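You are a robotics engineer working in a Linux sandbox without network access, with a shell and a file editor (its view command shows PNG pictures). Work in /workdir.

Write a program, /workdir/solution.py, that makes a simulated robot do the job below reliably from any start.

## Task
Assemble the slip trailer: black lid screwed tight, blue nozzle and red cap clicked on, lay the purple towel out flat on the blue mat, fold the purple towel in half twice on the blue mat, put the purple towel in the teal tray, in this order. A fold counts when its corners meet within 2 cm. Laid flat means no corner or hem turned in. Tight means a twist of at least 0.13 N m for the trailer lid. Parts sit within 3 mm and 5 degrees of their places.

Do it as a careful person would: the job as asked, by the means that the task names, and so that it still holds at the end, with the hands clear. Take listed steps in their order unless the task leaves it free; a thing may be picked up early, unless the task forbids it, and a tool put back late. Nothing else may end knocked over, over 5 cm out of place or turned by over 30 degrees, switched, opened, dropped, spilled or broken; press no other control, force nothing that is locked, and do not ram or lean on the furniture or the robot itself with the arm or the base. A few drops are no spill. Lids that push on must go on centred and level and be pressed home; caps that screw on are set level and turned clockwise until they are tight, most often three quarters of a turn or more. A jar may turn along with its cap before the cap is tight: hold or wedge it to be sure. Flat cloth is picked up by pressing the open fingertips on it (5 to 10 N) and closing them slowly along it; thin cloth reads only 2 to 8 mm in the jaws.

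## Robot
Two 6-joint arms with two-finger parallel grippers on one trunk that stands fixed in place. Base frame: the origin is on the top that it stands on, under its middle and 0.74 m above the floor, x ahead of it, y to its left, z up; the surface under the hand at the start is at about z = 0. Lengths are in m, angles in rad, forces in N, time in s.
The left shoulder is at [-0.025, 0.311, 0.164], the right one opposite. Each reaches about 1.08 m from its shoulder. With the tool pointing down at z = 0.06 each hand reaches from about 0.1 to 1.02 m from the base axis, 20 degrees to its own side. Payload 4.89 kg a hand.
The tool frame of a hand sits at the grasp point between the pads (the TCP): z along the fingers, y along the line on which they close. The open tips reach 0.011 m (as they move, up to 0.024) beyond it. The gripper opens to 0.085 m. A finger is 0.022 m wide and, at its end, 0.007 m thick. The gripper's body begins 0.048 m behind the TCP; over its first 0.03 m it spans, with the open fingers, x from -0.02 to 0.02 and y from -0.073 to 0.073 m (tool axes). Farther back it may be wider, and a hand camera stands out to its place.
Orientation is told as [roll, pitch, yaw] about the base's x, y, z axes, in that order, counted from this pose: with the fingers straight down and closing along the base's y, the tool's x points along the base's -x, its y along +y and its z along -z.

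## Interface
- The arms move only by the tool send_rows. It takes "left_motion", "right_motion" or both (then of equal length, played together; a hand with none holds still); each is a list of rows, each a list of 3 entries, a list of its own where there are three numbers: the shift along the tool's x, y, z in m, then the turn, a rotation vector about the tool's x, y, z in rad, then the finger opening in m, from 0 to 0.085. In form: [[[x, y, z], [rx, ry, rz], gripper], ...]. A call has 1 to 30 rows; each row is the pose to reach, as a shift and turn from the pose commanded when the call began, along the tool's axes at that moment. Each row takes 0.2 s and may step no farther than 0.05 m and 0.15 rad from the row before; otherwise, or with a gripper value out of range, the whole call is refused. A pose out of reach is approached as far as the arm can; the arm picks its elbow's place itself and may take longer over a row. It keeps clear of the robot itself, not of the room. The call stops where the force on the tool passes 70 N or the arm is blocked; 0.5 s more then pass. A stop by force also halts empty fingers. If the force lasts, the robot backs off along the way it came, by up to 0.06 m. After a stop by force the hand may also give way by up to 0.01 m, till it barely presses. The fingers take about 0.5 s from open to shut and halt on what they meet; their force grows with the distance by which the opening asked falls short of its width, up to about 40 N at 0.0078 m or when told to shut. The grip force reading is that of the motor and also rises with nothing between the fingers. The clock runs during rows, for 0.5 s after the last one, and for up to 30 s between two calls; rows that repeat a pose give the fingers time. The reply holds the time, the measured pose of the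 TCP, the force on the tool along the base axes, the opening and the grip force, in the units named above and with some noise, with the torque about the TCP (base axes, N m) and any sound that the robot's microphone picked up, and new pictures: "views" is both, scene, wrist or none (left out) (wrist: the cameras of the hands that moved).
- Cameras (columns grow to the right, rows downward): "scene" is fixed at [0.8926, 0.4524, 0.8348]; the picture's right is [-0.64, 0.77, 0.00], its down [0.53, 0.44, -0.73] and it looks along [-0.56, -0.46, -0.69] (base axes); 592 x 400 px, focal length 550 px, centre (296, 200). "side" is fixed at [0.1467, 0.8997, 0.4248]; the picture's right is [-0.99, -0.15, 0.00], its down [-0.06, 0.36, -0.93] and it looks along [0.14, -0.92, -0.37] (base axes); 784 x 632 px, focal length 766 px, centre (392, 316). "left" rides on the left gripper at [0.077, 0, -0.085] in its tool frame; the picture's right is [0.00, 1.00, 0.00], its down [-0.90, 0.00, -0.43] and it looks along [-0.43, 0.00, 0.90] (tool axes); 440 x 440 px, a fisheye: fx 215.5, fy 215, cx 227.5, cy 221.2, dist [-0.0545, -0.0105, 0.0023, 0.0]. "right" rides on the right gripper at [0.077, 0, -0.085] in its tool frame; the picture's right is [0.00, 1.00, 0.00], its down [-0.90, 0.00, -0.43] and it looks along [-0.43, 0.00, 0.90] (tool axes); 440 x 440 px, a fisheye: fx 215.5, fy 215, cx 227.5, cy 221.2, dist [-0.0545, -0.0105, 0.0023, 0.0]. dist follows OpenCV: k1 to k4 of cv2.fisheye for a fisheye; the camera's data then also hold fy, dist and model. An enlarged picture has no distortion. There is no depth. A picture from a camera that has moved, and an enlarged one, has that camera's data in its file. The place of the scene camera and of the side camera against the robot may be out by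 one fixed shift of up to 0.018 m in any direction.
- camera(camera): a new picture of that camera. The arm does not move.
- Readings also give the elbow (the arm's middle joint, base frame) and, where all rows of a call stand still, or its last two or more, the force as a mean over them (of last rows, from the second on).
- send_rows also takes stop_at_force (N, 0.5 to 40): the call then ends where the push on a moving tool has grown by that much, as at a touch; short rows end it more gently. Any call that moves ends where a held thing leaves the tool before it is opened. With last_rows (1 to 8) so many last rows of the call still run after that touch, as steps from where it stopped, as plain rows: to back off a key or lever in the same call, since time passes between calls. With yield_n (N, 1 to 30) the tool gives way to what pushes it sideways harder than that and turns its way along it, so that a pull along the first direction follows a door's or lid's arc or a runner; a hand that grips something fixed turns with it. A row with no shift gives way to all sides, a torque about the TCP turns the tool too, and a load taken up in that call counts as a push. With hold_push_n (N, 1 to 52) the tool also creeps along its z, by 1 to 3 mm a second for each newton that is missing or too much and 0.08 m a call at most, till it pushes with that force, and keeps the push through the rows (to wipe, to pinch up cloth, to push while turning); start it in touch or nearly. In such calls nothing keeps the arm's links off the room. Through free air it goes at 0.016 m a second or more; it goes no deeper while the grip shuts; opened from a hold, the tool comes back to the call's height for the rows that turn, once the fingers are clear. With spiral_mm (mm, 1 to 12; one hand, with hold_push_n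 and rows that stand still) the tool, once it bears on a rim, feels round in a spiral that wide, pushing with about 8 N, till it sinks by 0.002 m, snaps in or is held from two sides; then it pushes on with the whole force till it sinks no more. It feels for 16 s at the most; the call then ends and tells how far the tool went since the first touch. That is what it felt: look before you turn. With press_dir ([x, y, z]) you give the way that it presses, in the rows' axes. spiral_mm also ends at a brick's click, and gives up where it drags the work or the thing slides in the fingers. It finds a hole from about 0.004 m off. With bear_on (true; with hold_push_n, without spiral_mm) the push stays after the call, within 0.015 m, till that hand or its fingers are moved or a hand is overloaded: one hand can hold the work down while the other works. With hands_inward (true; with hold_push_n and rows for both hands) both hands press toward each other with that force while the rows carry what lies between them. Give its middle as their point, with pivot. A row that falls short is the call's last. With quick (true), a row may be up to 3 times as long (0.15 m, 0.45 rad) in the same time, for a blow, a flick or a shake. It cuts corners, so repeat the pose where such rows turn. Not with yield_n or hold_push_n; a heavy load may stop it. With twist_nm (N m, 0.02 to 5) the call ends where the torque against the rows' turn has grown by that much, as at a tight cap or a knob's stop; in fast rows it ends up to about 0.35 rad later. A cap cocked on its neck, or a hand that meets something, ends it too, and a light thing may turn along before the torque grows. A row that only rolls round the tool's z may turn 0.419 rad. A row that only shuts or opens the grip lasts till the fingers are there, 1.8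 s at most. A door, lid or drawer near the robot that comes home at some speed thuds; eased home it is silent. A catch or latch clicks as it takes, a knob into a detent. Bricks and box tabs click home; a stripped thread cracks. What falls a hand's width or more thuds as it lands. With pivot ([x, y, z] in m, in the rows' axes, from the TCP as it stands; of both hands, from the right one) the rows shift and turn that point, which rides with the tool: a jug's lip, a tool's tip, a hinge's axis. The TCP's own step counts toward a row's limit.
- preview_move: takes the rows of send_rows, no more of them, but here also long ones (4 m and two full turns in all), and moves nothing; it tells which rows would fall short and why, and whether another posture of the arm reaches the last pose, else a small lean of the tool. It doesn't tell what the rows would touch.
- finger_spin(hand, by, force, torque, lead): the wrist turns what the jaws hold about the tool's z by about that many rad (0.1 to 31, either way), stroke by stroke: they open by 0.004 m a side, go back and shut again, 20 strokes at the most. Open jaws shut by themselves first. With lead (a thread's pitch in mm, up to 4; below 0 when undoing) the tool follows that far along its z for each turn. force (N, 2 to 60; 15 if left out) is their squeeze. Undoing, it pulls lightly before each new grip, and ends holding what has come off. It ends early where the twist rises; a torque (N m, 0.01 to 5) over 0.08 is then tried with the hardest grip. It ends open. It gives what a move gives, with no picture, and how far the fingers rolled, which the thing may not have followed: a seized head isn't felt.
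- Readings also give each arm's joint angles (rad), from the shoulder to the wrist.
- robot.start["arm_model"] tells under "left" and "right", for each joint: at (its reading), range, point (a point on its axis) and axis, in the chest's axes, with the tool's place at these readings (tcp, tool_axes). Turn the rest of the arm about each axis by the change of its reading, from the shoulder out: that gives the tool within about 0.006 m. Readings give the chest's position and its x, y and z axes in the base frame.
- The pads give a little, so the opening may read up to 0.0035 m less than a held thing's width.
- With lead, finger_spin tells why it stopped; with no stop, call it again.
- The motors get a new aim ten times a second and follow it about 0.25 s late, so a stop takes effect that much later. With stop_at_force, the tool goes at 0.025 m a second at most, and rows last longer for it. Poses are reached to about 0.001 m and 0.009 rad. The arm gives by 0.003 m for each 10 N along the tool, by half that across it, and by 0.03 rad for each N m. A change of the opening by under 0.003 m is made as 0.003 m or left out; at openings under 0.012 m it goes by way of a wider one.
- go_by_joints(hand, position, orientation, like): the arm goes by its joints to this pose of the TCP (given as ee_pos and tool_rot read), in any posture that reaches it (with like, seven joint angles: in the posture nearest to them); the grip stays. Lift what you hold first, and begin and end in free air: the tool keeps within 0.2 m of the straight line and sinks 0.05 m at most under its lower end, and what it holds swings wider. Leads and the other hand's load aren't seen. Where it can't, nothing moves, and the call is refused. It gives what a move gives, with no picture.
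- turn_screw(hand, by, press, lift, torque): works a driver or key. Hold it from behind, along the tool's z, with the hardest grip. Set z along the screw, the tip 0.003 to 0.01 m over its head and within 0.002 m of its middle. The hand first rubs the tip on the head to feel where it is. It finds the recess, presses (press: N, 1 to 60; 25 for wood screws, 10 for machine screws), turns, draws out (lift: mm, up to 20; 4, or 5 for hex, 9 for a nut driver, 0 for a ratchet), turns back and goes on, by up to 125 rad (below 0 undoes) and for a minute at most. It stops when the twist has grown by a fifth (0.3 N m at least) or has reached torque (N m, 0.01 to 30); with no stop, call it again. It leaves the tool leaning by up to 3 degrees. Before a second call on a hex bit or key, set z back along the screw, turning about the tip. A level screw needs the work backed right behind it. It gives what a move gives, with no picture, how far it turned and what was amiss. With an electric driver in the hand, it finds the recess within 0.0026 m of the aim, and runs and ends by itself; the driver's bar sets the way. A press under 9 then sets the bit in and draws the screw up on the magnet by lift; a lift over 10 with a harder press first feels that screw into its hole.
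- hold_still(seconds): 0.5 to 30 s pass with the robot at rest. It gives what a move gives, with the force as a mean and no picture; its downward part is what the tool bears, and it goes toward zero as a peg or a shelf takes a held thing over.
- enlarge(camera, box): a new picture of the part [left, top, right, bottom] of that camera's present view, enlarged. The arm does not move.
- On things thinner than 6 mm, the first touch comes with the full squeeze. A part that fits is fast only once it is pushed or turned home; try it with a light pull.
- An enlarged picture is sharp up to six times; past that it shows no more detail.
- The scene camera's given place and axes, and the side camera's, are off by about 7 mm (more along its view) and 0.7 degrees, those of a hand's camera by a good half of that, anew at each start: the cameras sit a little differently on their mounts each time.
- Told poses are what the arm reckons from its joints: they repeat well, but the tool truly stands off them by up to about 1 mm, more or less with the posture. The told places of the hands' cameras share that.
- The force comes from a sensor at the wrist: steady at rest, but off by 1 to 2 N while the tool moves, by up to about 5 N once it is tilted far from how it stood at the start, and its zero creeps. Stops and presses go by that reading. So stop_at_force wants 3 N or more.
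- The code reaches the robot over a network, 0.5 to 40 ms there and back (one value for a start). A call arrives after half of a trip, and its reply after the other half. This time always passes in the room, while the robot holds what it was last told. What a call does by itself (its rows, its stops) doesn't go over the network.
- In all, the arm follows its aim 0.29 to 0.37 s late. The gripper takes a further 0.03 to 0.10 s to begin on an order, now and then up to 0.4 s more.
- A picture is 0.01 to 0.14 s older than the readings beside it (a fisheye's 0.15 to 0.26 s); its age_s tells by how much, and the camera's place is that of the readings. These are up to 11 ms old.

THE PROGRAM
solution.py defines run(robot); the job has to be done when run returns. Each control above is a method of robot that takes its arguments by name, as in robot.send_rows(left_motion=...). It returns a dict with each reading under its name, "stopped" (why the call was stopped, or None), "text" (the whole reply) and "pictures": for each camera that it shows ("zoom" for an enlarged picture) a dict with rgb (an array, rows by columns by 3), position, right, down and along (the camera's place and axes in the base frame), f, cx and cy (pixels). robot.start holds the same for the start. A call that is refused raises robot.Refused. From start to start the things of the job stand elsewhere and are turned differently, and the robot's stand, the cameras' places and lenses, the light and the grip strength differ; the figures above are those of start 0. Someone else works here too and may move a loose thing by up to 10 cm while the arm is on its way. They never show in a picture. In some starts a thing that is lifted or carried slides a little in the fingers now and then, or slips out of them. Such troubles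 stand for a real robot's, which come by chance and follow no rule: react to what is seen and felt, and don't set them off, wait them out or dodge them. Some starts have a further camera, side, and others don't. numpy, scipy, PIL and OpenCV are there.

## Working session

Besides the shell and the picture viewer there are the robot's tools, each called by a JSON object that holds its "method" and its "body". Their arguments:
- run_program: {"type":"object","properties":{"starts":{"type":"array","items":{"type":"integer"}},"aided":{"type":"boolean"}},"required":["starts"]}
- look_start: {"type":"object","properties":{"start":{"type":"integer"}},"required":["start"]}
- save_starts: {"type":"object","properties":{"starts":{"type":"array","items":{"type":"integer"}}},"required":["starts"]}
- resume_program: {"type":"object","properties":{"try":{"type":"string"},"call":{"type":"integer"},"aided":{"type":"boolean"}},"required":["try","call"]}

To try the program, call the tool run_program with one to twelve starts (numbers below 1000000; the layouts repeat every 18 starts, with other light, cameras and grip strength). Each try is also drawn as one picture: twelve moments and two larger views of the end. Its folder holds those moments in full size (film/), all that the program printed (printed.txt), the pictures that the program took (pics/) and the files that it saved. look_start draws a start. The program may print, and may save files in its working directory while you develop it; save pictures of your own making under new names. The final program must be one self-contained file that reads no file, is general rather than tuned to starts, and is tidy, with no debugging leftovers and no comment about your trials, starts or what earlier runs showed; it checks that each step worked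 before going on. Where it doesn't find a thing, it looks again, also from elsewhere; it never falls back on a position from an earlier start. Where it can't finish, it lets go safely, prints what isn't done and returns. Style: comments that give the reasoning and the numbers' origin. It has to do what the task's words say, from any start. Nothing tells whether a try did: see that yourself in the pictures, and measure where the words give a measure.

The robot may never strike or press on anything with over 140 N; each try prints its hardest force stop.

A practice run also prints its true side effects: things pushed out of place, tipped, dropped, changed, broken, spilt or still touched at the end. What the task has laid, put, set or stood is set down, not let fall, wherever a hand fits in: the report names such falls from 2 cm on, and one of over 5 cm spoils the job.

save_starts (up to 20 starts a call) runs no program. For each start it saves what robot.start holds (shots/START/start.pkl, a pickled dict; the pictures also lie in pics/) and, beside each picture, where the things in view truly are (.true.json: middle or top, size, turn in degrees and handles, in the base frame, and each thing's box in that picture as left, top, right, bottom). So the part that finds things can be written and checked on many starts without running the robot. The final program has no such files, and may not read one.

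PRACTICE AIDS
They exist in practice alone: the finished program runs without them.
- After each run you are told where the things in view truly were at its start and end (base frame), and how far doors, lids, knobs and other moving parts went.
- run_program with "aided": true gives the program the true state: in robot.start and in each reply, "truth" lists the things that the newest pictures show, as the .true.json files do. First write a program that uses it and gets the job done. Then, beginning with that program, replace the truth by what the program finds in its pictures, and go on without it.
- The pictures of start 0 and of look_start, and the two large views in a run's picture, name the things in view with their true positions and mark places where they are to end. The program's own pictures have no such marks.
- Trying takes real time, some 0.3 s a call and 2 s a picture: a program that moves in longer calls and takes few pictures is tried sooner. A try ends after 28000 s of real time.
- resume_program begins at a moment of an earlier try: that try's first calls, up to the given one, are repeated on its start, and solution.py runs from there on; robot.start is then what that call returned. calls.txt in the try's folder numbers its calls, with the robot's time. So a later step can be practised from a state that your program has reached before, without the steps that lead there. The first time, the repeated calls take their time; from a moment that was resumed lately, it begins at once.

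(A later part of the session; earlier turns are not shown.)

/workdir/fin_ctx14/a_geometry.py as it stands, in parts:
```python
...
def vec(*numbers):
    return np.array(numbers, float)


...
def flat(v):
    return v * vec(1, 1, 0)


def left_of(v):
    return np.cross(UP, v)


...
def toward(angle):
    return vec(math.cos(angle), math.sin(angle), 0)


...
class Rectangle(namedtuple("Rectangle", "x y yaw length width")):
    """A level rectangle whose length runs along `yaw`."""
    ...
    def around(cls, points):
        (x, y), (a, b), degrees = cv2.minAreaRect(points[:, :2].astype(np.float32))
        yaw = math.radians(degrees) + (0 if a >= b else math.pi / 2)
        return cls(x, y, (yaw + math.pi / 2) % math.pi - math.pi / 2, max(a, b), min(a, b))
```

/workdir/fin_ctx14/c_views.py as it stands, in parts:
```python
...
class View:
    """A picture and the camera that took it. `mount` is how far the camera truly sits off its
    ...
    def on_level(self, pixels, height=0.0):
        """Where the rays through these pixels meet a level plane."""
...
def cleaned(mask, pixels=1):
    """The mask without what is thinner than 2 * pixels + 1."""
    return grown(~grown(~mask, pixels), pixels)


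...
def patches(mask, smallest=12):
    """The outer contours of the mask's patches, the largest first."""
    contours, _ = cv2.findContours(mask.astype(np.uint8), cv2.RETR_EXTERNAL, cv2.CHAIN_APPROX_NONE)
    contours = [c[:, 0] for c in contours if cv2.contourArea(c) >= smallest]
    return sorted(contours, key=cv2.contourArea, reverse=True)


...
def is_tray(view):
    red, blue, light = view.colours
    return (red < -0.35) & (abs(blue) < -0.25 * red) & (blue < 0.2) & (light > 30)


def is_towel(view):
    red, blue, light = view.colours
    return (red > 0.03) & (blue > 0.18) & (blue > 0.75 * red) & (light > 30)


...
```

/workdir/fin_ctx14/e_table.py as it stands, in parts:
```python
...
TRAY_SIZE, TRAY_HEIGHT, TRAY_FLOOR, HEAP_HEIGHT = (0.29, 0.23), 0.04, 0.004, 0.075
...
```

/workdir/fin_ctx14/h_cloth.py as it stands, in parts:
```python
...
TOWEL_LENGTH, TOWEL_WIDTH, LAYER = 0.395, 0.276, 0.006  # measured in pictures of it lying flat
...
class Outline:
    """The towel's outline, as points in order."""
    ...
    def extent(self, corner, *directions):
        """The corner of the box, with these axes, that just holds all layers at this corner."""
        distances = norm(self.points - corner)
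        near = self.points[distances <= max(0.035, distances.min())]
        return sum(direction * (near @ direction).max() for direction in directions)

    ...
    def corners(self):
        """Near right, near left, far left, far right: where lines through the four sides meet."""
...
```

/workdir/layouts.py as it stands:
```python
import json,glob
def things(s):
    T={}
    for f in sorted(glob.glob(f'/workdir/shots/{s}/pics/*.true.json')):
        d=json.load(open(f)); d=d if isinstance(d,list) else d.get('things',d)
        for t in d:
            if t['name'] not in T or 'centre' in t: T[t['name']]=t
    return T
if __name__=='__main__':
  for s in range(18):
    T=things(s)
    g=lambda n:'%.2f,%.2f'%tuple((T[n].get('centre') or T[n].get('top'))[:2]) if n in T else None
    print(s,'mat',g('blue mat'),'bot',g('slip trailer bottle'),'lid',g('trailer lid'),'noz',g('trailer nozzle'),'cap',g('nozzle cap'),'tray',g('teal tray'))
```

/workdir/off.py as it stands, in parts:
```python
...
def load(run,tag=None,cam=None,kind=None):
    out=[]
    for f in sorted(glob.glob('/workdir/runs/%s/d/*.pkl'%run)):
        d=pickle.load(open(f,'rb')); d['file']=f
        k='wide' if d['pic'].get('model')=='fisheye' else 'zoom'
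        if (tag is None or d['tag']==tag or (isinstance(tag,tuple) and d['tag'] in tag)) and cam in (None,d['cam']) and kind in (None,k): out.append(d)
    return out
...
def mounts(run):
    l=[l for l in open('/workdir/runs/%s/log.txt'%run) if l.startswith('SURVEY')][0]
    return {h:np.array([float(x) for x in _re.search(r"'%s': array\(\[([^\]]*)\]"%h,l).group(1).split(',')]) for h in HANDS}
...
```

```bash
cd /workdir && cat fin/e_table.py fin/dev.py; cat an_cyc.py; cat an_post.py
```

```text
# ---------------------------------------------------------------------------------------------
# What stands on the table, and how much room it leaves the hand
# ---------------------------------------------------------------------------------------------

PARKED = {LEFT: Pose(vec(0.38, 0.55, 0.35), down()), RIGHT: Pose(vec(0.45, -0.5, 0.33), down())}
ROBOT_FEET = vec([0.02, 0, 0.05], [0.06, -0.42, 0.08], [0.06, 0.42, 0.08])  # x, y, radius
TRAY_SIZE, TRAY_HEIGHT, TRAY_FLOOR, HEAP_HEIGHT = (0.29, 0.23), 0.04, 0.004, 0.075


def hand_balls(gap):
    """Balls (x, y, z, radius) in the tool frame that cover fingers, links, body and camera.
    The first four are the fingertips."""
    tip, half = fingertip(gap), gap / 2
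    balls = [(x, side * (half + 0.0035), tip - 0.004, 0.005) for x in (-0.007, 0.007) for side in (-1, 1)]
    for side in (-1, 1):
        balls += [(0, side * (half + 0.005), tip - 0.02, 0.011),
                  (0, side * (half + 0.014), tip - 0.042, 0.015),
                  (0, side * (0.047 + 0.12 * gap), -0.065, 0.019)]
    balls += [(0, 0, z, 0.038) for z in (-0.11, -0.15, -0.19)]
    return np.array(balls + [(0, 0, -0.065, 0.022), (*CAMERA_PLACE, 0.024)])


class Table:
    """The things seen so far, and the ways of the right hand among them."""

    def __init__(self, arms, eyes):
        self.arms, self.eyes = arms, eyes
        self.mat = self.tray = None
        self.heap = np.zeros((0, 3))  # points on the towel's outline
        self.parts = {}  # shape -> Part, for those that stand or lie on the table
        self.trailer_top = BOTTLE.length

    @property
    def towel_origin(self):
        """The mat's middle, or as near it as leaves the left hand room in front of its base."""
        return vec(max(self.mat.x, 0.4), min(self.mat.y, 0.145), 0)

    def holds(self, point):
        """Whether a point is in the working area: the mat, and the table to its right."""
        return (0 < point[0] < self.mat.corner(1, 0)[0] + 0.1
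                and -0.72 < point[1] < self.mat.corner(0, 1)[1] + 0.02
                and (norm(ROBOT_FEET[:, :2] - point[:2]) > ROBOT_FEET[:, 2] + 0.02).all())

    def floor_at(self, point):
        return TRAY_FLOOR if self.tray and self.tray.outside(point) < 0 else 0.0

    def obstacles(self, without=None):
        """Upright cylinders (x, y, radius, top). Two huge ones stand for the crowded bench
        beyond the mat and for the laundry to its left."""
        far = 50.0
        found = [(x, y, radius, 0.1 if y else 1.0) for x, y, radius in ROBOT_FEET]
        found += [(self.mat.corner(1, 0)[0] + 0.1 + far, 0, far, 0.2),
                  (0.4, self.mat.corner(0, 1)[1] + 0.03 + far, far, 0.12)]
        found += [(x, y, 0.02, HEAP_HEIGHT) for x, y, _ in self.heap]
        if self.tray:
            found += [(*self.tray.corner(*side)[:2], 0.004, TRAY_HEIGHT)
                      for s in np.linspace(-1, 1, 30) for side in ((s, 1), (s, -1), (1, s), (-1, s))]
        for shape, part in self.parts.items():
            if shape is without:
                continue
            x, y, z = part.centre
            if shape is BOTTLE:
                found += [(x, y, 0.027, 0.066), (x, y, 0.018, 0.088), (x, y, 0.009, self.trailer_top)]
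            else:
                found += [(x, y, max(shape.radius, shape.length / 2), z + shape.length / 2)]
        return np.array(found)

    @staticmethod
    def room(pose, gap, obstacles, hand=RIGHT):
        """The least distance of a hand and its wrist from anything; below zero if the pose
        collides, or if the arm would be folded, stretched or twisted to near its limits."""
        joints = arm_joints(hand, pose)
        if (joints is None or not 0.45 < joints[2] < 2.72 or math.sin(joints[4]) < 0.45
                or abs(joints[5]) > ROLL_RANGE):
            return -1.0
        balls = hand_balls(gap)
        middles = np.vstack([pose.p + balls[:, :3] @ pose.R.T, arm_shape(hand, joints)[1]])
        radii = np.append(balls[:, 3], [0.065] * 3)
        beside = norm(middles[:, None, :2] - obstacles[:, :2]) - obstacles[:, 2]
        above = middles[:, None, 2] - obstacles[:, 3]
        nearest = np.hypot(np.maximum(beside, 0), np.maximum(above, 0)).min(axis=1)
        # The table cannot have been moved, so only the wrist keeps its distance from it.
        return min((nearest - radii).min(), (middles[-3:, 2] - radii[-3:]).min(),
                   (middles[4:, 2] - radii[4:]).min() + 0.02)

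    def go(self, poses, gap=None, without=None, deeper=0.0):
        """Take the right hand to the first of these poses that it can get to, and return that.

        It goes as low as is safe, so that a part which slips out of the fingers falls little."""
        obstacles = self.obstacles(without)
        for goal in itertools.islice(poses, 12):
            heights = []
            for height in (0.07, 0.12, 0.16, 0.2, 0.28):
                way = round_the_base(RIGHT, at_least(self.arms.pose(RIGHT), height), at_least(goal, height))
                if all(self.room(way(s), gap or 0.04, obstacles) > 0.02 for s in np.linspace(0, 1, 25)):
                    heights.append(height)
            for height in sorted({*heights[:1], *heights[-1:]}) or [0.28]:
                if self.arms.reaches(RIGHT, goal, height, deeper):
                    self.arms.travel(RIGHT, goal, gap, height)
                    return goal
        raise OutOfReach("the right hand finds no way there")

    def joint_travel(self, pose):
        now, then = arm_joints(RIGHT, self.arms.pose(RIGHT)), arm_joints(RIGHT, pose)
        return 0.0 if now is None else abs(then - now).max()

    def look_down(self, point, height=0.14, yaws=None, slant=0.0, gap=None):
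        """Bring the right camera above `point`, or `slant` short of it, or as near as it can go."""
        outward, obstacles = unit(flat(point - SHOULDER)), self.obstacles()
        place = CAMERA_PLACE + CAMERA_AXES @ self.eyes.mount[RIGHT][:3]
        options = []
        for yaw, aside, lift in itertools.product(yaws or np.radians(np.arange(0, 360, 20)),
                                                  (0, 0.04, 0.08, 0.12), (0, 0.05)):
            camera = flat(point) - slant * toward(yaw) + aside * outward
            pose = Pose(camera - flat(down(yaw) @ place) + (height + lift) * UP, down(yaw))
            if self.room(pose, gap or self.arms.opening[RIGHT], obstacles) > 0.012:
                options.append((60 * aside + 10 * lift + 0.3 * self.joint_travel(pose), pose))
        return self.go(best_first(options), gap)

    # -- finding things --

    def find_mat(self, hand):
        """Look at the table from high up, from another place each time, till the mat is seen."""
        for x, y in ((0.47, 0.1), (0.55, 0.2), (0.4, 0.0)):
            self.arms.travel(hand, Pose(vec(x, y, 0.36), down()), OPEN)
            view = self.eyes.wide(hand)
            for pixels in patches(cleaned(is_mat(view), 2), 5000)[:1]:
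                box = Rectangle.around(view.on_level(pixels))
                if 0.3 < box.width and box.length < 0.8:
                    if abs(box.yaw) > math.pi / 4:  # its first side is to be the one along x
                        box = Rectangle(box.x, box.y, box.yaw % math.pi - math.pi / 2, box.width, box.length)
                    self.mat = box
                    return view
        raise Trouble("the blue mat is not to be seen")

    def calibrate(self, hand, views):
        mount, mat, miss = calibrate(views, self.mat)
        if miss > 0.5:
            raise Trouble(f"the {hand} camera's views of the mat do not agree")
        self.eyes.mount[hand], self.mat = mount, mat

    def note_tray(self, view):
        for pixels in patches(cleaned(is_tray(view), 1), 2000):
            box = Rectangle.around(view.on_level(cv2.convexHull(pixels)[:, 0], TRAY_HEIGHT))
            if self.holds(box.centre) and norm(vec(box.length, box.width) - TRAY_SIZE) < 0.025:
                self.tray = box
                return True
        return False

    def note_heap(self, view):
        for pixels in patches(cleaned(is_towel(view), 1), 1000):
            points = view.on_level(thinned(pixels, 30), 0.02)
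            if self.holds(points.mean(axis=0)):
                self.heap = np.vstack([points, (points + points.mean(axis=0)) / 2])
                return

    def sightings(self, view, shape):
        """Where this view shows something of the shape's colour and size."""
        boxes = [box for _, box in outlines(view, shape, self.mat, shape.length / 3 if shape is not BOTTLE else 0.045)]
        bottle = self.parts.get(BOTTLE) if shape is not BOTTLE else None
        return [box.centre for box in boxes if self.holds(box.centre) and view.looks_down_on(box.centre)
                and not (bottle and bottle.outside(view, view.project(box.centre + shape.length / 3 * UP)[None])[0] < 0)]

    def note_things(self, view):
        """Note what a wide view shows to have been moved, which is by 0.1 m at the most."""
        self.note_tray(view)
        for shape, part in self.parts.items():
            places = [place for place in self.sightings(view, shape) if norm(flat(place - part.centre)) < 0.13]
            if len(places) == 1 and norm(flat(places[0] - part.centre)) > 0.015:
                self.parts[shape] = shape.standing(*places[0][:2])

    def search_views(self):
        """Views that between them cover the working area, the strip beside the mat first."""
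        side = self.mat.corner(0, -1)[1]
        for x, y, yaw in ((0.42, side - 0.08, 0.0), (0.55, side - 0.12, 1.3), (0.36, side, -1.3),
                          (0.5, self.mat.y, 0.0), (0.5, -0.55, 0.0), (0.3, self.mat.y, 1.3)):
            try:
                self.go([Pose(vec(x, y, 0.3), down(yaw))], OPEN if self.arms.gap(RIGHT) < 0.005 else None)
            except OutOfReach:
                continue
            yield self.eyes.wide(RIGHT)

    def places(self, shape):
        """Where a part may be: where it was last seen, then wherever a search turns it up."""
        if shape in self.parts:
            yield flat(self.parts[shape].centre)
        for view in self.search_views():
            self.note_things(view)
            yield from self.sightings(view, shape)


def best_first(options):
    return [pose for _, pose in sorted(options, key=lambda option: option[0])]


# ---- development harness (not part of the final program) ----
import pickle, os, json, re, time, traceback
np.set_printoptions(precision=4, suppress=True, linewidth=200)
_LOG=None
def say(*a):
    global _LOG
    _LOG=_LOG or open('log.txt','w'); print(*a,file=_LOG,flush=True)
class Spy:
    def __init__(s,r): s.r=r; s.start=dict(r.start); s.start['pictures']={h:dict(rgb=np.zeros((440,440,3)),f=215.5,fy=215,cx=227.5,cy=221.2,dist=[-0.0545,-0.0105,0.0023,0],model='fisheye') for h in HANDS}|(r.start.get('pictures') or {}); s.Refused=r.Refused; s.n=0; s.truth={t['name']:t for t in r.start.get('truth',[])}; s.tag=''; s.last=r.start; s.keep=True
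    def __getattr__(s,name):
        def f(**kw):
            s.n+=1
            try: o=getattr(s.r,name)(**kw)
            except s.Refused as e: say(s.n,name,'REFUSED',e); raise
            for t in o.get('truth',[]) or []: s.truth[t['name']]=t
            opts={k:(v if not k.endswith('_motion') else len(v)) for k,v in kw.items()}
            if name in('camera','enlarge'):
                pic=next(iter(o['pictures'].values())); say(s.n,name,opts,s.tag)
                if s.keep: os.makedirs('d',exist_ok=True); pickle.dump(dict(pic=pic,cam=kw['camera'],tag=s.tag,truth=dict(s.truth),seen=[t['name'] for t in o.get('truth',[]) or []],last={k:v for k,v in s.last.items() if k not in('pictures','text','arm_model')}),open('d/%03d.pkl'%s.n,'wb'))
            elif name=='preview_move': say(s.n,'preview',o['text'][:200].replace('\n',' '))
            else:
                s.last=o
                for h in [h for h in HANDS if h+'_motion' in kw] or ([kw['hand']] if 'hand' in kw else []):
                    say(s.n,h[0],'t',o['time'],o[h+'_ee_pos'],o[h+'_tool_rot'],'F',o[h+'_contact_force'],'T',o[h+'_torque'],'gap',o[h+'_finger_gap'],o[h+'_finger_force'],{k:v for k,v in opts.items() if not k.endswith('_motion')} or '')
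                x=[l[:260] for l in o['text'].split('\n') if not re.match(r'(left_|right_|chest|time|left joints|right joints)',l)]
                if x: say('    >>',x)
            return o
        return f
def claim():
    Q=json.load(open('/workdir/exp/queue.json'))
    for k,v in enumerate(Q):
        try: os.mkdir('/workdir/exp/claimed/%d'%k)
        except OSError: continue
        return v
    return Q[-1]
def restore(T,run):
    l=[l for l in open('/workdir/runs/%s/log.txt'%run) if l.startswith('SURVEY')][0].replace('np.float64','')
    T.mat,T.tray=[Rectangle(*[float(x) for x in re.findall(r'=\(?(-?[\d.e-]+)',m)]) for m in re.findall(r'Rectangle\((.*?width=\(?[\d.]+)',l)]
    for h in HANDS: T.eyes.mount[h]=np.array([float(x) for x in re.search(r"'%s': array\(\[([^\]]*)\]"%h,l).group(1).split(',')])
    T.trailer_top=0.124
def rel(r,tag):
    t=r.truth['purple towel']; C=np.array(t['own_corners'])
    say('TRUTH',tag,C.tolist(),t['lies_open'],t['top_z']); return C,t
def show(o): say('OUTLINE',o.corners.round(4).tolist(),o.sides,o.blunt,round(o.area,4))
def stack(r,tag,yaw=0.0):
    C,t=rel(r,tag); D=C[:,None]-C[None]; R=turn(-yaw*UP)
    print(tag,r.n,' '.join(n+str(np.round(1e3*R@(C[i]-C[3])).astype(int).tolist()).replace(' ','') for n,i in (('B',2),('C',1),('D',0))),'xy %.1f'%(1e3*norm(D[...,:2]).max()),'top',t['top_z'])
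def side_view(W,point,radius=0.09,frm=Y,dist=0.16,hand=LEFT,lean=0.75):
    """hand camera low, looking at point from direction frm"""
    a=W.arms; R=leaning(frm,lean)@down(heading(-frm))
    R=leaning(frm,lean)@down(heading(-frm)); p=Pose(flat(point)+dist*frm+0.05*UP-R@CAMERA_PLACE,R)
    p=at_least(p,0.05); a.travel(hand,p,OPEN,0.15); return W.eyes.close(hand,point,radius)

HOOK=lambda tag: None
import sys,glob,json,re,ast,numpy as np
def rows(*runs):
    out=[]
    for run in runs:
      for d in sorted(glob.glob(f'/workdir/runs/{run}_start*'),key=lambda s:int(s.split('start')[-1])):
        try: Rs=[json.loads(l) for l in open(d+'/res.txt')]
        except OSError: continue
        logs=open(d+'/log.txt').read().split('CYCLE ')[1:]
        for R,L in zip(Rs,logs):
            R['run']=d.split('/')[-1]; R['start']=int(d.split('start')[-1]); R['log']=L; R['trails']=L.count('TRAIL')
            g=re.findall(r'GAPS (\[.*\])',L); R['gaps']=ast.literal_eval(g[0]) if g else None
            g=re.findall(r'LIFTED ([\d.]+)',L); R['lift']=float(g[0]) if g else None
            if 'flat' in R:
                F=np.array(R['flat']['C']); O=np.array(R['flat']['o']['c']); i=[int(np.argmin(np.linalg.norm(F[:,:2]-c,axis=1))) for c in O]; R['idx']=i
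                T=F[i]; al=(T[2:].mean(0)-T[:2].mean(0))[:2]; al/=np.linalg.norm(al); R['skew']=500*((T[1]-T[0])[:2]@al+(T[2]-T[3])[:2]@al)
                D,C,B,A=i
                if 'hung' in R:
                    H=1e3*np.array(R['hung']['C']); R['hang']=np.array([H[D,2]-H[C,2],H[A,2]-H[B,2]])
                    P=np.array(R['pinched']['p']); R['bias']=1e3*np.array([P[0,1]-T[:2,1].mean(),P[1,1]-T[2:,1].mean()])
                if 'f1' in R:
                    G=1e3*np.array(R['f1']['C']); R['far']=(G[B]-G[A])[:2]; R['near']=(G[C]-G[D])[:2]; R['s']=(R['far'][0]+R['near'][0])/2
                for tag,yaw in (('f2',0),('tray',R.get('yaw',0))):
                    if tag in R:
                        G=1e3*np.array(R[tag]['C'])[:,:2]; M=np.array([[np.cos(yaw),np.sin(yaw)],[-np.sin(yaw),np.cos(yaw)]])
                        R[tag+'r']=(G[[B,C,D]]-G[A])@M.T; R[tag+'x']=np.linalg.norm(G[:,None]-G[None],axis=-1).max()
            out.append(R)
    return out
f=lambda a:','.join('%d'%round(x) for x in np.ravel(a))
def reg(Rs,y,keys,name):
    Rs=[R for R in Rs if y(R) is not None]
    if len(Rs)<len(keys)+3: return
    get=lambda R,k:R['V'][k] if k in R['V'] else R[k]
    Xm=np.array([[get(R,k) for k in keys] for R in Rs],float); mu=Xm.mean(0); Xm=np.column_stack([np.ones(len(Rs)),Xm-mu]); Y=np.array([y(R) for R in Rs]); w=np.ones(len(Y))
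    for _ in range(20):
        b=np.linalg.lstsq(Xm*w[:,None],Y*w,rcond=None)[0]; r=Y-Xm@b; sd=1.48*np.median(abs(r))+.3; w=1/np.sqrt(1+(r/(2*sd))**2)
    se=sd*np.sqrt(np.diag(np.linalg.pinv(Xm.T@Xm)))
    print(name,'n',len(Y),'mean %.1f sd %.1f |'%(b[0],sd),' '.join('%s %.2f±%.2f'%(k,x,e) for k,x,e in zip(keys,b[1:],se[1:])))
if __name__=='__main__':
    for R in rows(*sys.argv[1:]):
        s='%2d.%d %s t%d'%(R['start'],R['cycle'],','.join(str(v) for v in R['V'].values()),R['trails'])
        if R.get('st_f2') is not None: s+=' st%s,%s'%(R['st_f2'],R.get('st_tray'))
        if 'flat' in R: s+=' i%s o%.2f k%d'%(''.join(map(str,R['idx'])),R['flat']['open'],R['skew'])
        if 'hang' in R: s+=' b%s h%s'%(f(R['bias']),f(R['hang']))
        if 'f1' in R: s+=' |g%s s%d ov%s'%(f(np.array(R['gaps'] or [0])*1e4),round(R['s']),f([R['near'][1],R['far'][1]]))
        for t in('f2','tray'):
            if t in R: s+=' |%s/%s=%.0f'%(f(R[t+'r'][:,0]),f(R[t+'r'][:,1]),R[t+'x'])
        if R['lift']: s+=' L%d'%(R['lift']*1e4)
        print(s.replace('0.','.') if 0 else s,R.get('err',''))
import sys,json
from an_cyc import *
for R in rows(*sys.argv[1:]):
    s='%d '%R['start']+' '.join('%s=%s'%kv for kv in R['V'].items())
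    if 'f2' in R: s+=' mat %s/%s=%.0f'%(f(R['f2r'][:,0]),f(R['f2r'][:,1]),R['f2x'])
    print(s,R.get('err','')[:50],'L',round((R['lift'] or 0)*1e4),'st',R.get('st_f2'),R.get('st_tray'))
    try: Ps=[json.loads(l) for l in open('runs/%s/post.txt'%R['run'])]
    except OSError: continue
    o='    '
    for p in Ps:
        if p['tag']=='mat': A0=p['P'][0]; continue
        P=np.array(p['P']); d=P[1:]-P[0]; x=np.linalg.norm(P[:,None,:2]-P[None,:,:2],axis=-1).max()
        if p['tag']=='laid' and len(o)>5: o+='\n    '
        o+=' %s %s%s z%s=%.0f%s |'%(p['tag'],f(d[:,0]),'/'+f(d[:,1]) if p['tag'][:4] in('out','laid','free') else '',f(P[2:,2]),x,' A%s'%f(P[0,:2]-A0[:2]) if p['tag']=='out' else '')
    print(o)
```

```bash
cd /workdir && cat off.py; ls runs | tail -14; ls runs/087_start204/d | tail -12; grep -n "camera\|enlarge" runs/087_start204/log.txt | tail -14; ls -t v /tmp/*.py 2>/dev/null | head -20
```

```text
# offline helpers
import sys,glob,pickle
sys.path.insert(0,'/workdir')
from lib import *
def load(run,tag=None,cam=None,kind=None):
    out=[]
    for f in sorted(glob.glob('/workdir/runs/%s/d/*.pkl'%run)):
        d=pickle.load(open(f,'rb')); d['file']=f
        k='wide' if d['pic'].get('model')=='fisheye' else 'zoom'
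        if (tag is None or d['tag']==tag or (isinstance(tag,tuple) and d['tag'] in tag)) and cam in (None,d['cam']) and kind in (None,k): out.append(d)
    return out
def sheet(ims,cols,size,out='/workdir/v/m.png'):
    ims=[cv2.resize(np.ascontiguousarray(i if i.ndim==3 else np.dstack([i]*3)).astype(np.uint8),(size,int(size*i.shape[0]/i.shape[1])),interpolation=cv2.INTER_AREA) for i in ims]
    h=max(i.shape[0] for i in ims); W=np.zeros((h*((len(ims)+cols-1)//cols),size*cols,3),np.uint8)
    for k,i in enumerate(ims): W[k//cols*h:k//cols*h+i.shape[0],k%cols*size:(k%cols+1)*size]=i
    cv2.imwrite(out,W[...,::-1])
RUNS=['040_start%d'%s for s in (0,4,6,15,19,21,29,32)]
from layouts import things
def world(s):
    class R: start=pickle.load(open('/workdir/shots/%d/start.pkl'%s,'rb'))
    tr=things(s); g=lambda n: vec(*(tr[n].get('centre') or tr[n]['top']))
    T=Table(Arms(R),None); m=g('blue mat') if 'blue mat' in tr else g('purple towel')+vec(.12,-.047,0)
    T.mat=Rectangle(m[0],m[1],0,.48,.55); T.tray=Rectangle(*g('teal tray')[:2],math.radians(tr['teal tray']['yaw']),.29,.23)
    return T,g
import re as _re
def mounts(run):
    l=[l for l in open('/workdir/runs/%s/log.txt'%run) if l.startswith('SURVEY')][0]
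    return {h:np.array([float(x) for x in _re.search(r"'%s': array\(\[([^\]]*)\]"%h,l).group(1).split(',')]) for h in HANDS}
def pic(run,n): return pickle.load(open('/workdir/runs/%s/d/%03d.pkl'%(run,n),'rb'))
def view(run,n):
    d=pic(run,n); return View(d['pic'],mounts(run)[d['cam']])
def rect(v,c,half,px=1000,h=0.006,yaw=0):
    n=int(2*half*px); a=(np.arange(n)-n/2)/px
    P=flat(c)+h*UP+(-a[:,None,None])*toward(yaw)+(-a[None,:,None])*left_of(toward(yaw))
    uv=v.project(P).astype(np.float32)
    return cv2.remap(v.rgb,uv[...,0],uv[...,1],cv2.INTER_CUBIC)
def stretch(im):
    g=im.astype(np.float32); lo,hi=np.percentile(g,(1,99.5)); return np.clip((g-lo)/(hi-lo)*255,0,255).astype(np.uint8)
def scat(plots,cols=4,size=330):
    """plots: {title:[(x,y,col)]}"""
    ims=[]; C=dict(g=(0,160,0),y=(230,160,0),r=(220,0,0),b=(0,0,220))
    for t,P in plots.items():
        im=np.full((size,size,3),255,np.uint8); A=np.array([p[:2] for p in P],float); lo,hi=A.min(0),A.max(0); hi=hi+1e-9
        m=lambda x,y:(int(40+(x-lo[0])/(hi[0]-lo[0])*(size-50)),int(size-25-(y-lo[1])/(hi[1]-lo[1])*(size-50)))
        for ax in (0,1):
            st=10**np.floor(np.log10((hi-lo)[ax]/2.5)); st*=[1,2,5][int(np.searchsorted([7,14],(hi-lo)[ax]/st))]
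            for v in np.arange(np.ceil(lo[ax]/st)*st,hi[ax],st):
                a,b=(m(v,lo[1]),m(v,hi[1])) if ax==0 else (m(lo[0],v),m(hi[0],v)); cv2.line(im,a,b,(220,220,220))
                cv2.putText(im,'%g'%round(v,4),(a[0]-10,size-8) if ax==0 else (2,a[1]+4),0,0.38,(0,0,0))
        for x,y,c in P: cv2.circle(im,m(x,y),2,C[c],-1)
        cv2.putText(im,t,(45,14),0,0.5,(0,0,0)); ims.append(im)
    sheet(ims,cols,size)
086_start199
086_start200
087_start201
087_start202
087_start203
087_start205
087_start207
087_start208
087_start209
087_start210
087_start211
087_start212
087_start214
087_start215
/tmp/t3.py
/tmp/t2.py
/tmp/t1.py
/tmp/f.py
/tmp/ed.py
/tmp/a.py
/tmp/r1.py
/tmp/w3.py
/tmp/w2.py
/tmp/w1.py
/tmp/m4.py
/tmp/final.py
/tmp/m3.py
/tmp/m2.py
/tmp/m1.py
/tmp/h1.py
/tmp/s6.py
/tmp/s5.py
/tmp/s4.py
/tmp/s3.pyls: cannot access 'runs/087_start204/d': No such file or directory
grep: runs/087_start204/log.txt: No such file or directory
```

```bash
cd /workdir && cat /tmp/t3.py; echo ----; cat /tmp/t2.py; grep -n "camera\|enlarge" runs/087_start203/log.txt | tail -14
```

```text
from off import *
D=pickle.load(open('/tmp/prof.pkl','rb'))
for k in (4,5,6):
  for s in (3,5):
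   for mode in ('mean','min'):
    E=[]
    for run,cam,P,true,_ in D:
        g=(P[:,1]-P[:,[0,2]].mean(1))[s:]
        r=g[k:-k]-((g[:-2*k]+g[2*k:])/2 if mode=='mean' else np.maximum(g[:-2*k],g[2*k:]))
        i=np.argmax(r); E.append((run[-3:]+cam[0],(i+k+s)*.5-true*1e3,r.max(),true*1e3))
    e=np.array([x[1] for x in E]); tr=np.array([x[0][-1]=='r' for x in E])
    print(k,s,mode,'mat %.1f±%.1f tray %.1f±%.1f'%(np.median(e[~tr]),e[~tr].std(),np.median(e[tr]),e[tr].std()),'min peak %.3f'%min(x[2] for x in E),[(x[0],round(x[1],1),round(x[3])) for x in E if abs(x[1])>3])
print(sorted(round(x[2],3) for x in E)[:12])
----
from off import *
def prof(z,M):
    v=View(z['pic'],M[z['cam']]); K=np.array(z['truth']['purple towel']['own_corners']); tray=z['cam']=='right'
    R=Rotation.from_euler('xyz',z['last'][z['cam']+'_tool_rot']).as_euler('xyz')[2]
    ahead=toward(R-math.pi if tray else R+math.pi/2); h=4*LAYER+(TRAY_FLOOR if tray else 0)
    px=patches(cleaned(is_towel(v),2),3000)[0]; o=Outline(v.on_level(px,h)); corner=o.extent(flat(K[1]),ahead,left_of(ahead))
    back,inward=np.meshgrid(np.arange(-0.01,0.05,0.0005),np.arange(0.008,0.022,0.0005))
    pixels=v.project(corner+h*UP-back[...,None]*ahead-inward[...,None]*left_of(ahead))
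    hem=int(np.median(sample(is_towel(v),pixels).argmax(axis=1)))
    g=cv2.GaussianBlur(v.rgb.astype(np.float32),(0,0),1.5)
    P=np.log(np.stack([sample(g[...,k],pixels) for k in range(3)],-1)+10).mean(0)
    true=(K@ahead).max()-K[0]@ahead
    return P[hem:hem+70],true,sample(v.rgb,pixels)[:,hem:hem+70]
D=[]
for d in sorted(glob.glob('runs/08[34567]_start*')):
    run=d.split('/')[-1]; M=mounts(run)
    Z=[z for z in load(run,None,None,'zoom') if z['tag'] in('f2','tray') and z['pic']['position'][2]<0.215]
    for z in Z:
        K=np.array(z['truth']['purple towel']['own_corners'])
        if K[:,2].argmax()!=0 or norm(K[:,:2]-K[0,:2]).max()>0.04: continue
        try: D.append((run,z['cam'],*prof(z,M)))
        except Exception as e: print(run,e)
pickle.dump(D,open('/tmp/prof.pkl','wb')); print(len(D))
S=[d for d in D if d[0][:3] in('086','087') and d[1]=='right'][:18]+[d for d in D if d[1]=='left'][-6:]
ims=[]
for run,cam,P,true,patch in S:
    im=np.full((200,280,3),255,np.uint8); im[:56]=cv2.resize(stretch(patch),(280,56))
    for y,c in ((P[:,1],(0,150,0)),(P[:,1]-P[:,[0,2]].mean(1),(200,0,0))):
        y=(y-np.median(y))*200; cv2.polylines(im,[np.column_stack([np.arange(len(y))*4,(110 if c[1] else 170)-y]).astype(np.int32)],False,c,1)
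    cv2.line(im,(int(true*8000),56),(int(true*8000),200),(0,0,255)); cv2.putText(im,run[-3:]+cam[0],(220,195),0,0.45,(0,0,0)); ims.append(im)
sheet(ims,6,230)
94:84 enlarge {'camera': 'left', 'box': [300, 174, 354, 227]} flat
95:86 enlarge {'camera': 'left', 'box': [107, 176, 160, 229]} flat
133:110 camera {'camera': 'left'} f1
137:114 enlarge {'camera': 'left', 'box': [144, 78, 237, 170]} f2
138:116 enlarge {'camera': 'left', 'box': [356, 112, 423, 180]} f2
170:137 camera {'camera': 'left'} f2
175:142 enlarge {'camera': 'left', 'box': [170, 57, 302, 190]} f2
179:146 camera {'camera': 'right'} tray
191:156 camera {'camera': 'right'} tray
200:166 camera {'camera': 'right'} tray
208:172 camera {'camera': 'scene'} tray
215:178 camera {'camera': 'scene'} tray
220:184 enlarge {'camera': 'right', 'box': [162, 49, 297, 185]} tray
229:191 camera {'camera': 'scene'} tray
```

```bash
cd /workdir && cat > /tmp/u1.py <<'E'
from off import *
for d in sorted(glob.glob('runs/08[567]_start*')):
    run=d.split('/')[-1]; M=mounts(run)
    Z=[z for z in load(run,'tray','right','wide')][:3]
    if len(Z)<3: continue
    s=run[-3:]
    for z in Z:
        v=View(z['pic'],M['right']); t=z['truth']['teal tray']
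        px=patches(cleaned(is_tray(v),1),2000)
        if not px: s+=' | none'; continue
        b=Rectangle.around(v.on_level(cv2.convexHull(px[0])[:,0],TRAY_HEIGHT))
        ax=toward(b.yaw); ah=-left_of(ax); e=b.centre-flat(vec(*t['centre']))
        s+=' | c%5.1f,%5.1f L%4.0f W%4.0f edge%5.1f y%4.1f'%(1e3*e@ah,1e3*e@ax,1e3*b.length,1e3*b.width,1e3*(e@ah+b.width/2-0.115),(math.degrees(b.yaw)-t['yaw']+90)%180-90)
    K=np.array(z['truth']['purple towel']['own_corners'])
    o=Outline(v.on_level(patches(cleaned(is_towel(v),1),300)[0],3.5*LAYER)); c=o.extent(o.corners[3],ah,ax)
    s+=' corner %.1f'%(1e3*(c@ah-(K@ah).max()))
    print(s)
E
./py /tmp/u1.py
```

```text
173 | c  1.4, -2.1 L 289 W 228 edge  0.5 y 0.6 | c  0.5, -2.8 L 289 W 228 edge -0.3 y 0.8 | c  1.4, -1.6 L 287 W 227 edge  0.1 y 0.4 corner 0.1
174 | c  0.1, -0.3 L 289 W 228 edge -0.8 y 0.5 | c -0.9,  0.7 L 290 W 228 edge -1.8 y 0.2 | c  0.1, -1.9 L 293 W 229 edge -0.2 y 0.3 corner 0.5
175 | c  0.3, -0.4 L 287 W 228 edge -0.8 y-0.3 | c  0.2, -0.7 L 289 W 228 edge -1.1 y-0.4 | c  0.3, -2.0 L 291 W 228 edge -0.9 y-0.6 corner 1.3
176 | c  1.3, -0.9 L 289 W 229 edge  0.8 y 0.4 | c  0.2,  0.1 L 291 W 229 edge -0.4 y 0.3 | c  1.0, -2.2 L 292 W 229 edge  0.7 y 0.3 corner 2.5
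178 | c  1.8, -0.3 L 280 W 222 edge -2.1 y 0.4 | c -2.0, -2.6 L 283 W 222 edge -6.0 y 0.1 | c  0.6,  1.2 L 281 W 224 edge -2.5 y 0.4 corner 1.6
179 | c -0.2, -0.1 L 287 W 227 edge -1.7 y-0.2 | c -2.1,  0.4 L 287 W 226 edge -4.0 y-0.1 | c -0.2,  1.2 L 287 W 228 edge -1.2 y-0.1 corner 0.2
180 | c  0.5,  1.3 L 289 W 226 edge -1.3 y 0.3 | c -0.5, -1.9 L 287 W 227 edge -2.2 y 0.5 | c -0.3,  0.9 L 284 W 224 edge -3.1 y 0.5 corner -1.0
181 | c  0.3, -1.0 L 288 W 228 edge -0.5 y-0.4 | c -0.8,  0.8 L 289 W 227 edge -2.3 y-0.5 | c -0.5, -2.6 L 294 W 230 edge -0.3 y-0.4 corner 2.6
182 | c  0.7, -0.8 L 285 W 226 edge -1.5 y-0.2 | c -0.4, -1.3 L 287 W 226 edge -2.3 y-0.3 | c -0.2, -0.6 L 288 W 225 edge -2.4 y-0.7 corner 1.1
183 | c  0.2,  1.3 L 284 W 224 edge -2.6 y 0.1 | c -1.2, -1.5 L 285 W 226 edge -3.3 y 0.4 | c -0.8,  2.9 L 281 W 223 edge -4.0 y-0.1 corner -0.9
184 | c -0.0,  0.6 L 284 W 225 edge -2.6 y 0.4 | c -2.2, -1.8 L 287 W 225 edge -4.7 y 0.4 | c -0.7,  0.0 L 285 W 225 edge -3.2 y 0.2 corner 0.4
185 | c  1.6,  0.4 L 286 W 227 edge  0.3 y-0.3 | c  0.0,  0.7 L 288 W 227 edge -1.7 y-0.3 | c  0.9, -2.1 L 294 W 228 edge  0.0 y-0.4 corner 0.4
187 | c  0.8,  2.8 L 285 W 225 edge -1.5 y-0.1 | c -2.4,  0.2 L 287 W 226 edge -4.6 y-0.1 | c -0.5,  3.7 L 282 W 224 edge -3.4 y-0.3 corner -2.7
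189 | c -0.8, -1.4 L 287 W 227 edge -2.3 y-0.1 | c -1.4, -0.9 L 289 W 227 edge -2.8 y-0.2 | c -1.5, -1.6 L 288 W 225 edge -3.8 y-0.2 corner -1.9
190 | c  0.0, -1.0 L 286 W 226 edge -1.8 y 0.0 | c -1.1, -1.3 L 288 W 226 edge -3.0 y 0.1 | c  0.2,  1.6 L 282 W 228 edge -0.9 y 0.4 corner 0.8
191 | c  1.4,  0.8 L 288 W 226 edge -0.8 y 0.4 | c -0.4, -0.8 L 286 W 225 edge -2.7 y 0.4 | c  0.9,  0.6 L 286 W 225 edge -1.4 y 0.6 corner -3.3
192 | c  2.0,  1.3 L 288 W 227 edge  0.4 y 0.4 | c  0.6,  3.0 L 289 W 228 edge -0.5 y 0.5 | c  1.5,  0.7 L 290 W 228 edge  0.3 y 0.4 corner 1.6
193 | c  0.3,  0.8 L 285 W 225 edge -2.2 y-0.2 | c -1.3, -1.7 L 287 W 225 edge -3.7 y-0.2 | c  0.2, -0.4 L 287 W 225 edge -2.1 y-0.3 corner -0.9
194 | c  0.6, -1.5 L 286 W 226 edge -1.5 y 0.3 | c -0.2, -0.0 L 288 W 225 edge -2.6 y 0.3 | c  0.7, -1.8 L 289 W 226 edge -1.0 y 0.3 corner 0.4
196 | c  0.7,  0.8 L 284 W 226 edge -1.5 y 0.1 | c -0.5,  1.0 L 287 W 226 edge -2.8 y 0.0 | c -0.1, -0.5 L 288 W 225 edge -2.5 y 0.0 corner -1.2
197 | c -1.0, -0.7 L 290 W 228 edge -1.8 y-0.5 | c -1.6,  1.4 L 290 W 228 edge -2.4 y-0.3 | c -1.2, -1.2 L 291 W 229 edge -1.6 y-0.3 corner -0.0
198 | c  0.1, -0.8 L 285 W 226 edge -2.0 y 0.4 | c -1.3,  0.3 L 287 W 226 edge -3.1 y 0.2 | c -0.3, -2.2 L 293 W 228 edge -1.4 y 0.1 corner -0.2
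199 | c  0.4, -0.0 L 285 W 225 edge -2.0 y-0.0 | c -1.7, -1.1 L 286 W 225 edge -4.1 y-0.0 | c -0.4, -0.2 L 288 W 225 edge -2.7 y-0.2 corner -0.0
200 | c -0.4, -1.4 L 287 W 226 edge -2.2 y-0.2 | c -1.9, -1.8 L 287 W 227 edge -3.5 y-0.2 | c -0.4, -0.5 L 286 W 226 edge -2.3 y-0.3 corner 0.1
201 | c  2.2,  0.3 L 286 W 226 edge  0.3 y-0.0 | c  0.1, -0.8 L 288 W 226 edge -1.9 y-0.1 | c  0.5,  0.3 L 287 W 226 edge -1.3 y-0.2 corner -2.0
202 | c  1.4, -0.2 L 287 W 227 edge  0.1 y 0.1 | c  0.3,  0.8 L 289 W 227 edge -1.0 y 0.0 | c  1.4, -1.5 L 291 W 228 edge  0.5 y 0.0 corner 4.2
203 | c  2.0,  0.5 L 287 W 228 edge  0.8 y-0.3 | c -0.5,  0.5 L 288 W 227 edge -2.2 y-0.4 | c  1.1, -0.3 L 291 W 228 edge -0.0 y-0.4 corner 2.0
205 | c  2.3, -0.7 L 288 W 226 edge  0.5 y-0.3 | c -1.3, -3.1 L 286 W 225 edge -3.7 y-0.1 | c  1.5, -2.1 L 291 W 230 edge  1.7 y 0.1 corner 4.8
207 | c -0.4,  0.3 L 287 W 227 edge -1.9 y 0.0 | c -1.7,  0.1 L 288 W 226 edge -3.6 y-0.0 | c -1.2, -0.3 L 289 W 227 edge -2.7 y-0.1 corner -4.5
208 | c  1.1, -0.4 L 287 W 228 edge  0.4 y 0.3 | c -0.2, -0.4 L 288 W 228 edge -1.5 y 0.5 | c  1.1, -1.8 L 292 W 229 edge  0.4 y 0.5 corner 3.2
209 | c  1.4,  0.0 L 288 W 227 edge -0.2 y 0.4 | c -0.7, -0.6 L 287 W 227 edge -2.5 y 0.6 | c  1.0,  0.3 L 287 W 226 edge -0.8 y 0.4 corner 1.2
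211 | c  0.9,  0.5 L 286 W 227 edge -0.8 y-0.5 | c  0.6,  0.5 L 287 W 227 edge -1.1 y-0.3 | c  1.0,  0.4 L 288 W 227 edge -0.6 y-0.4 corner -1.6
212 | c -0.3, -1.5 L 285 W 225 edge -2.8 y 0.6 | c -2.0, -2.0 L 286 W 225 edge -4.6 y 0.6 | c -1.0, -1.4 L 287 W 226 edge -3.2 y 0.2 corner -0.9
214 | c  0.3,  0.7 L 283 W 223 edge -3.3 y 0.1 | c -2.6, -1.3 L 285 W 223 edge -6.1 y 0.1 | c -1.0, -1.8 L 289 W 224 edge -3.9 y 0.2 corner -1.0
215 | c  1.4, -1.2 L 288 W 228 edge  0.6 y-0.2 | c  1.0, -0.5 L 290 W 228 edge  0.1 y-0.2 | c  1.6, -2.0 L 291 W 229 edge  1.0 y-0.2 corner 1.3
```

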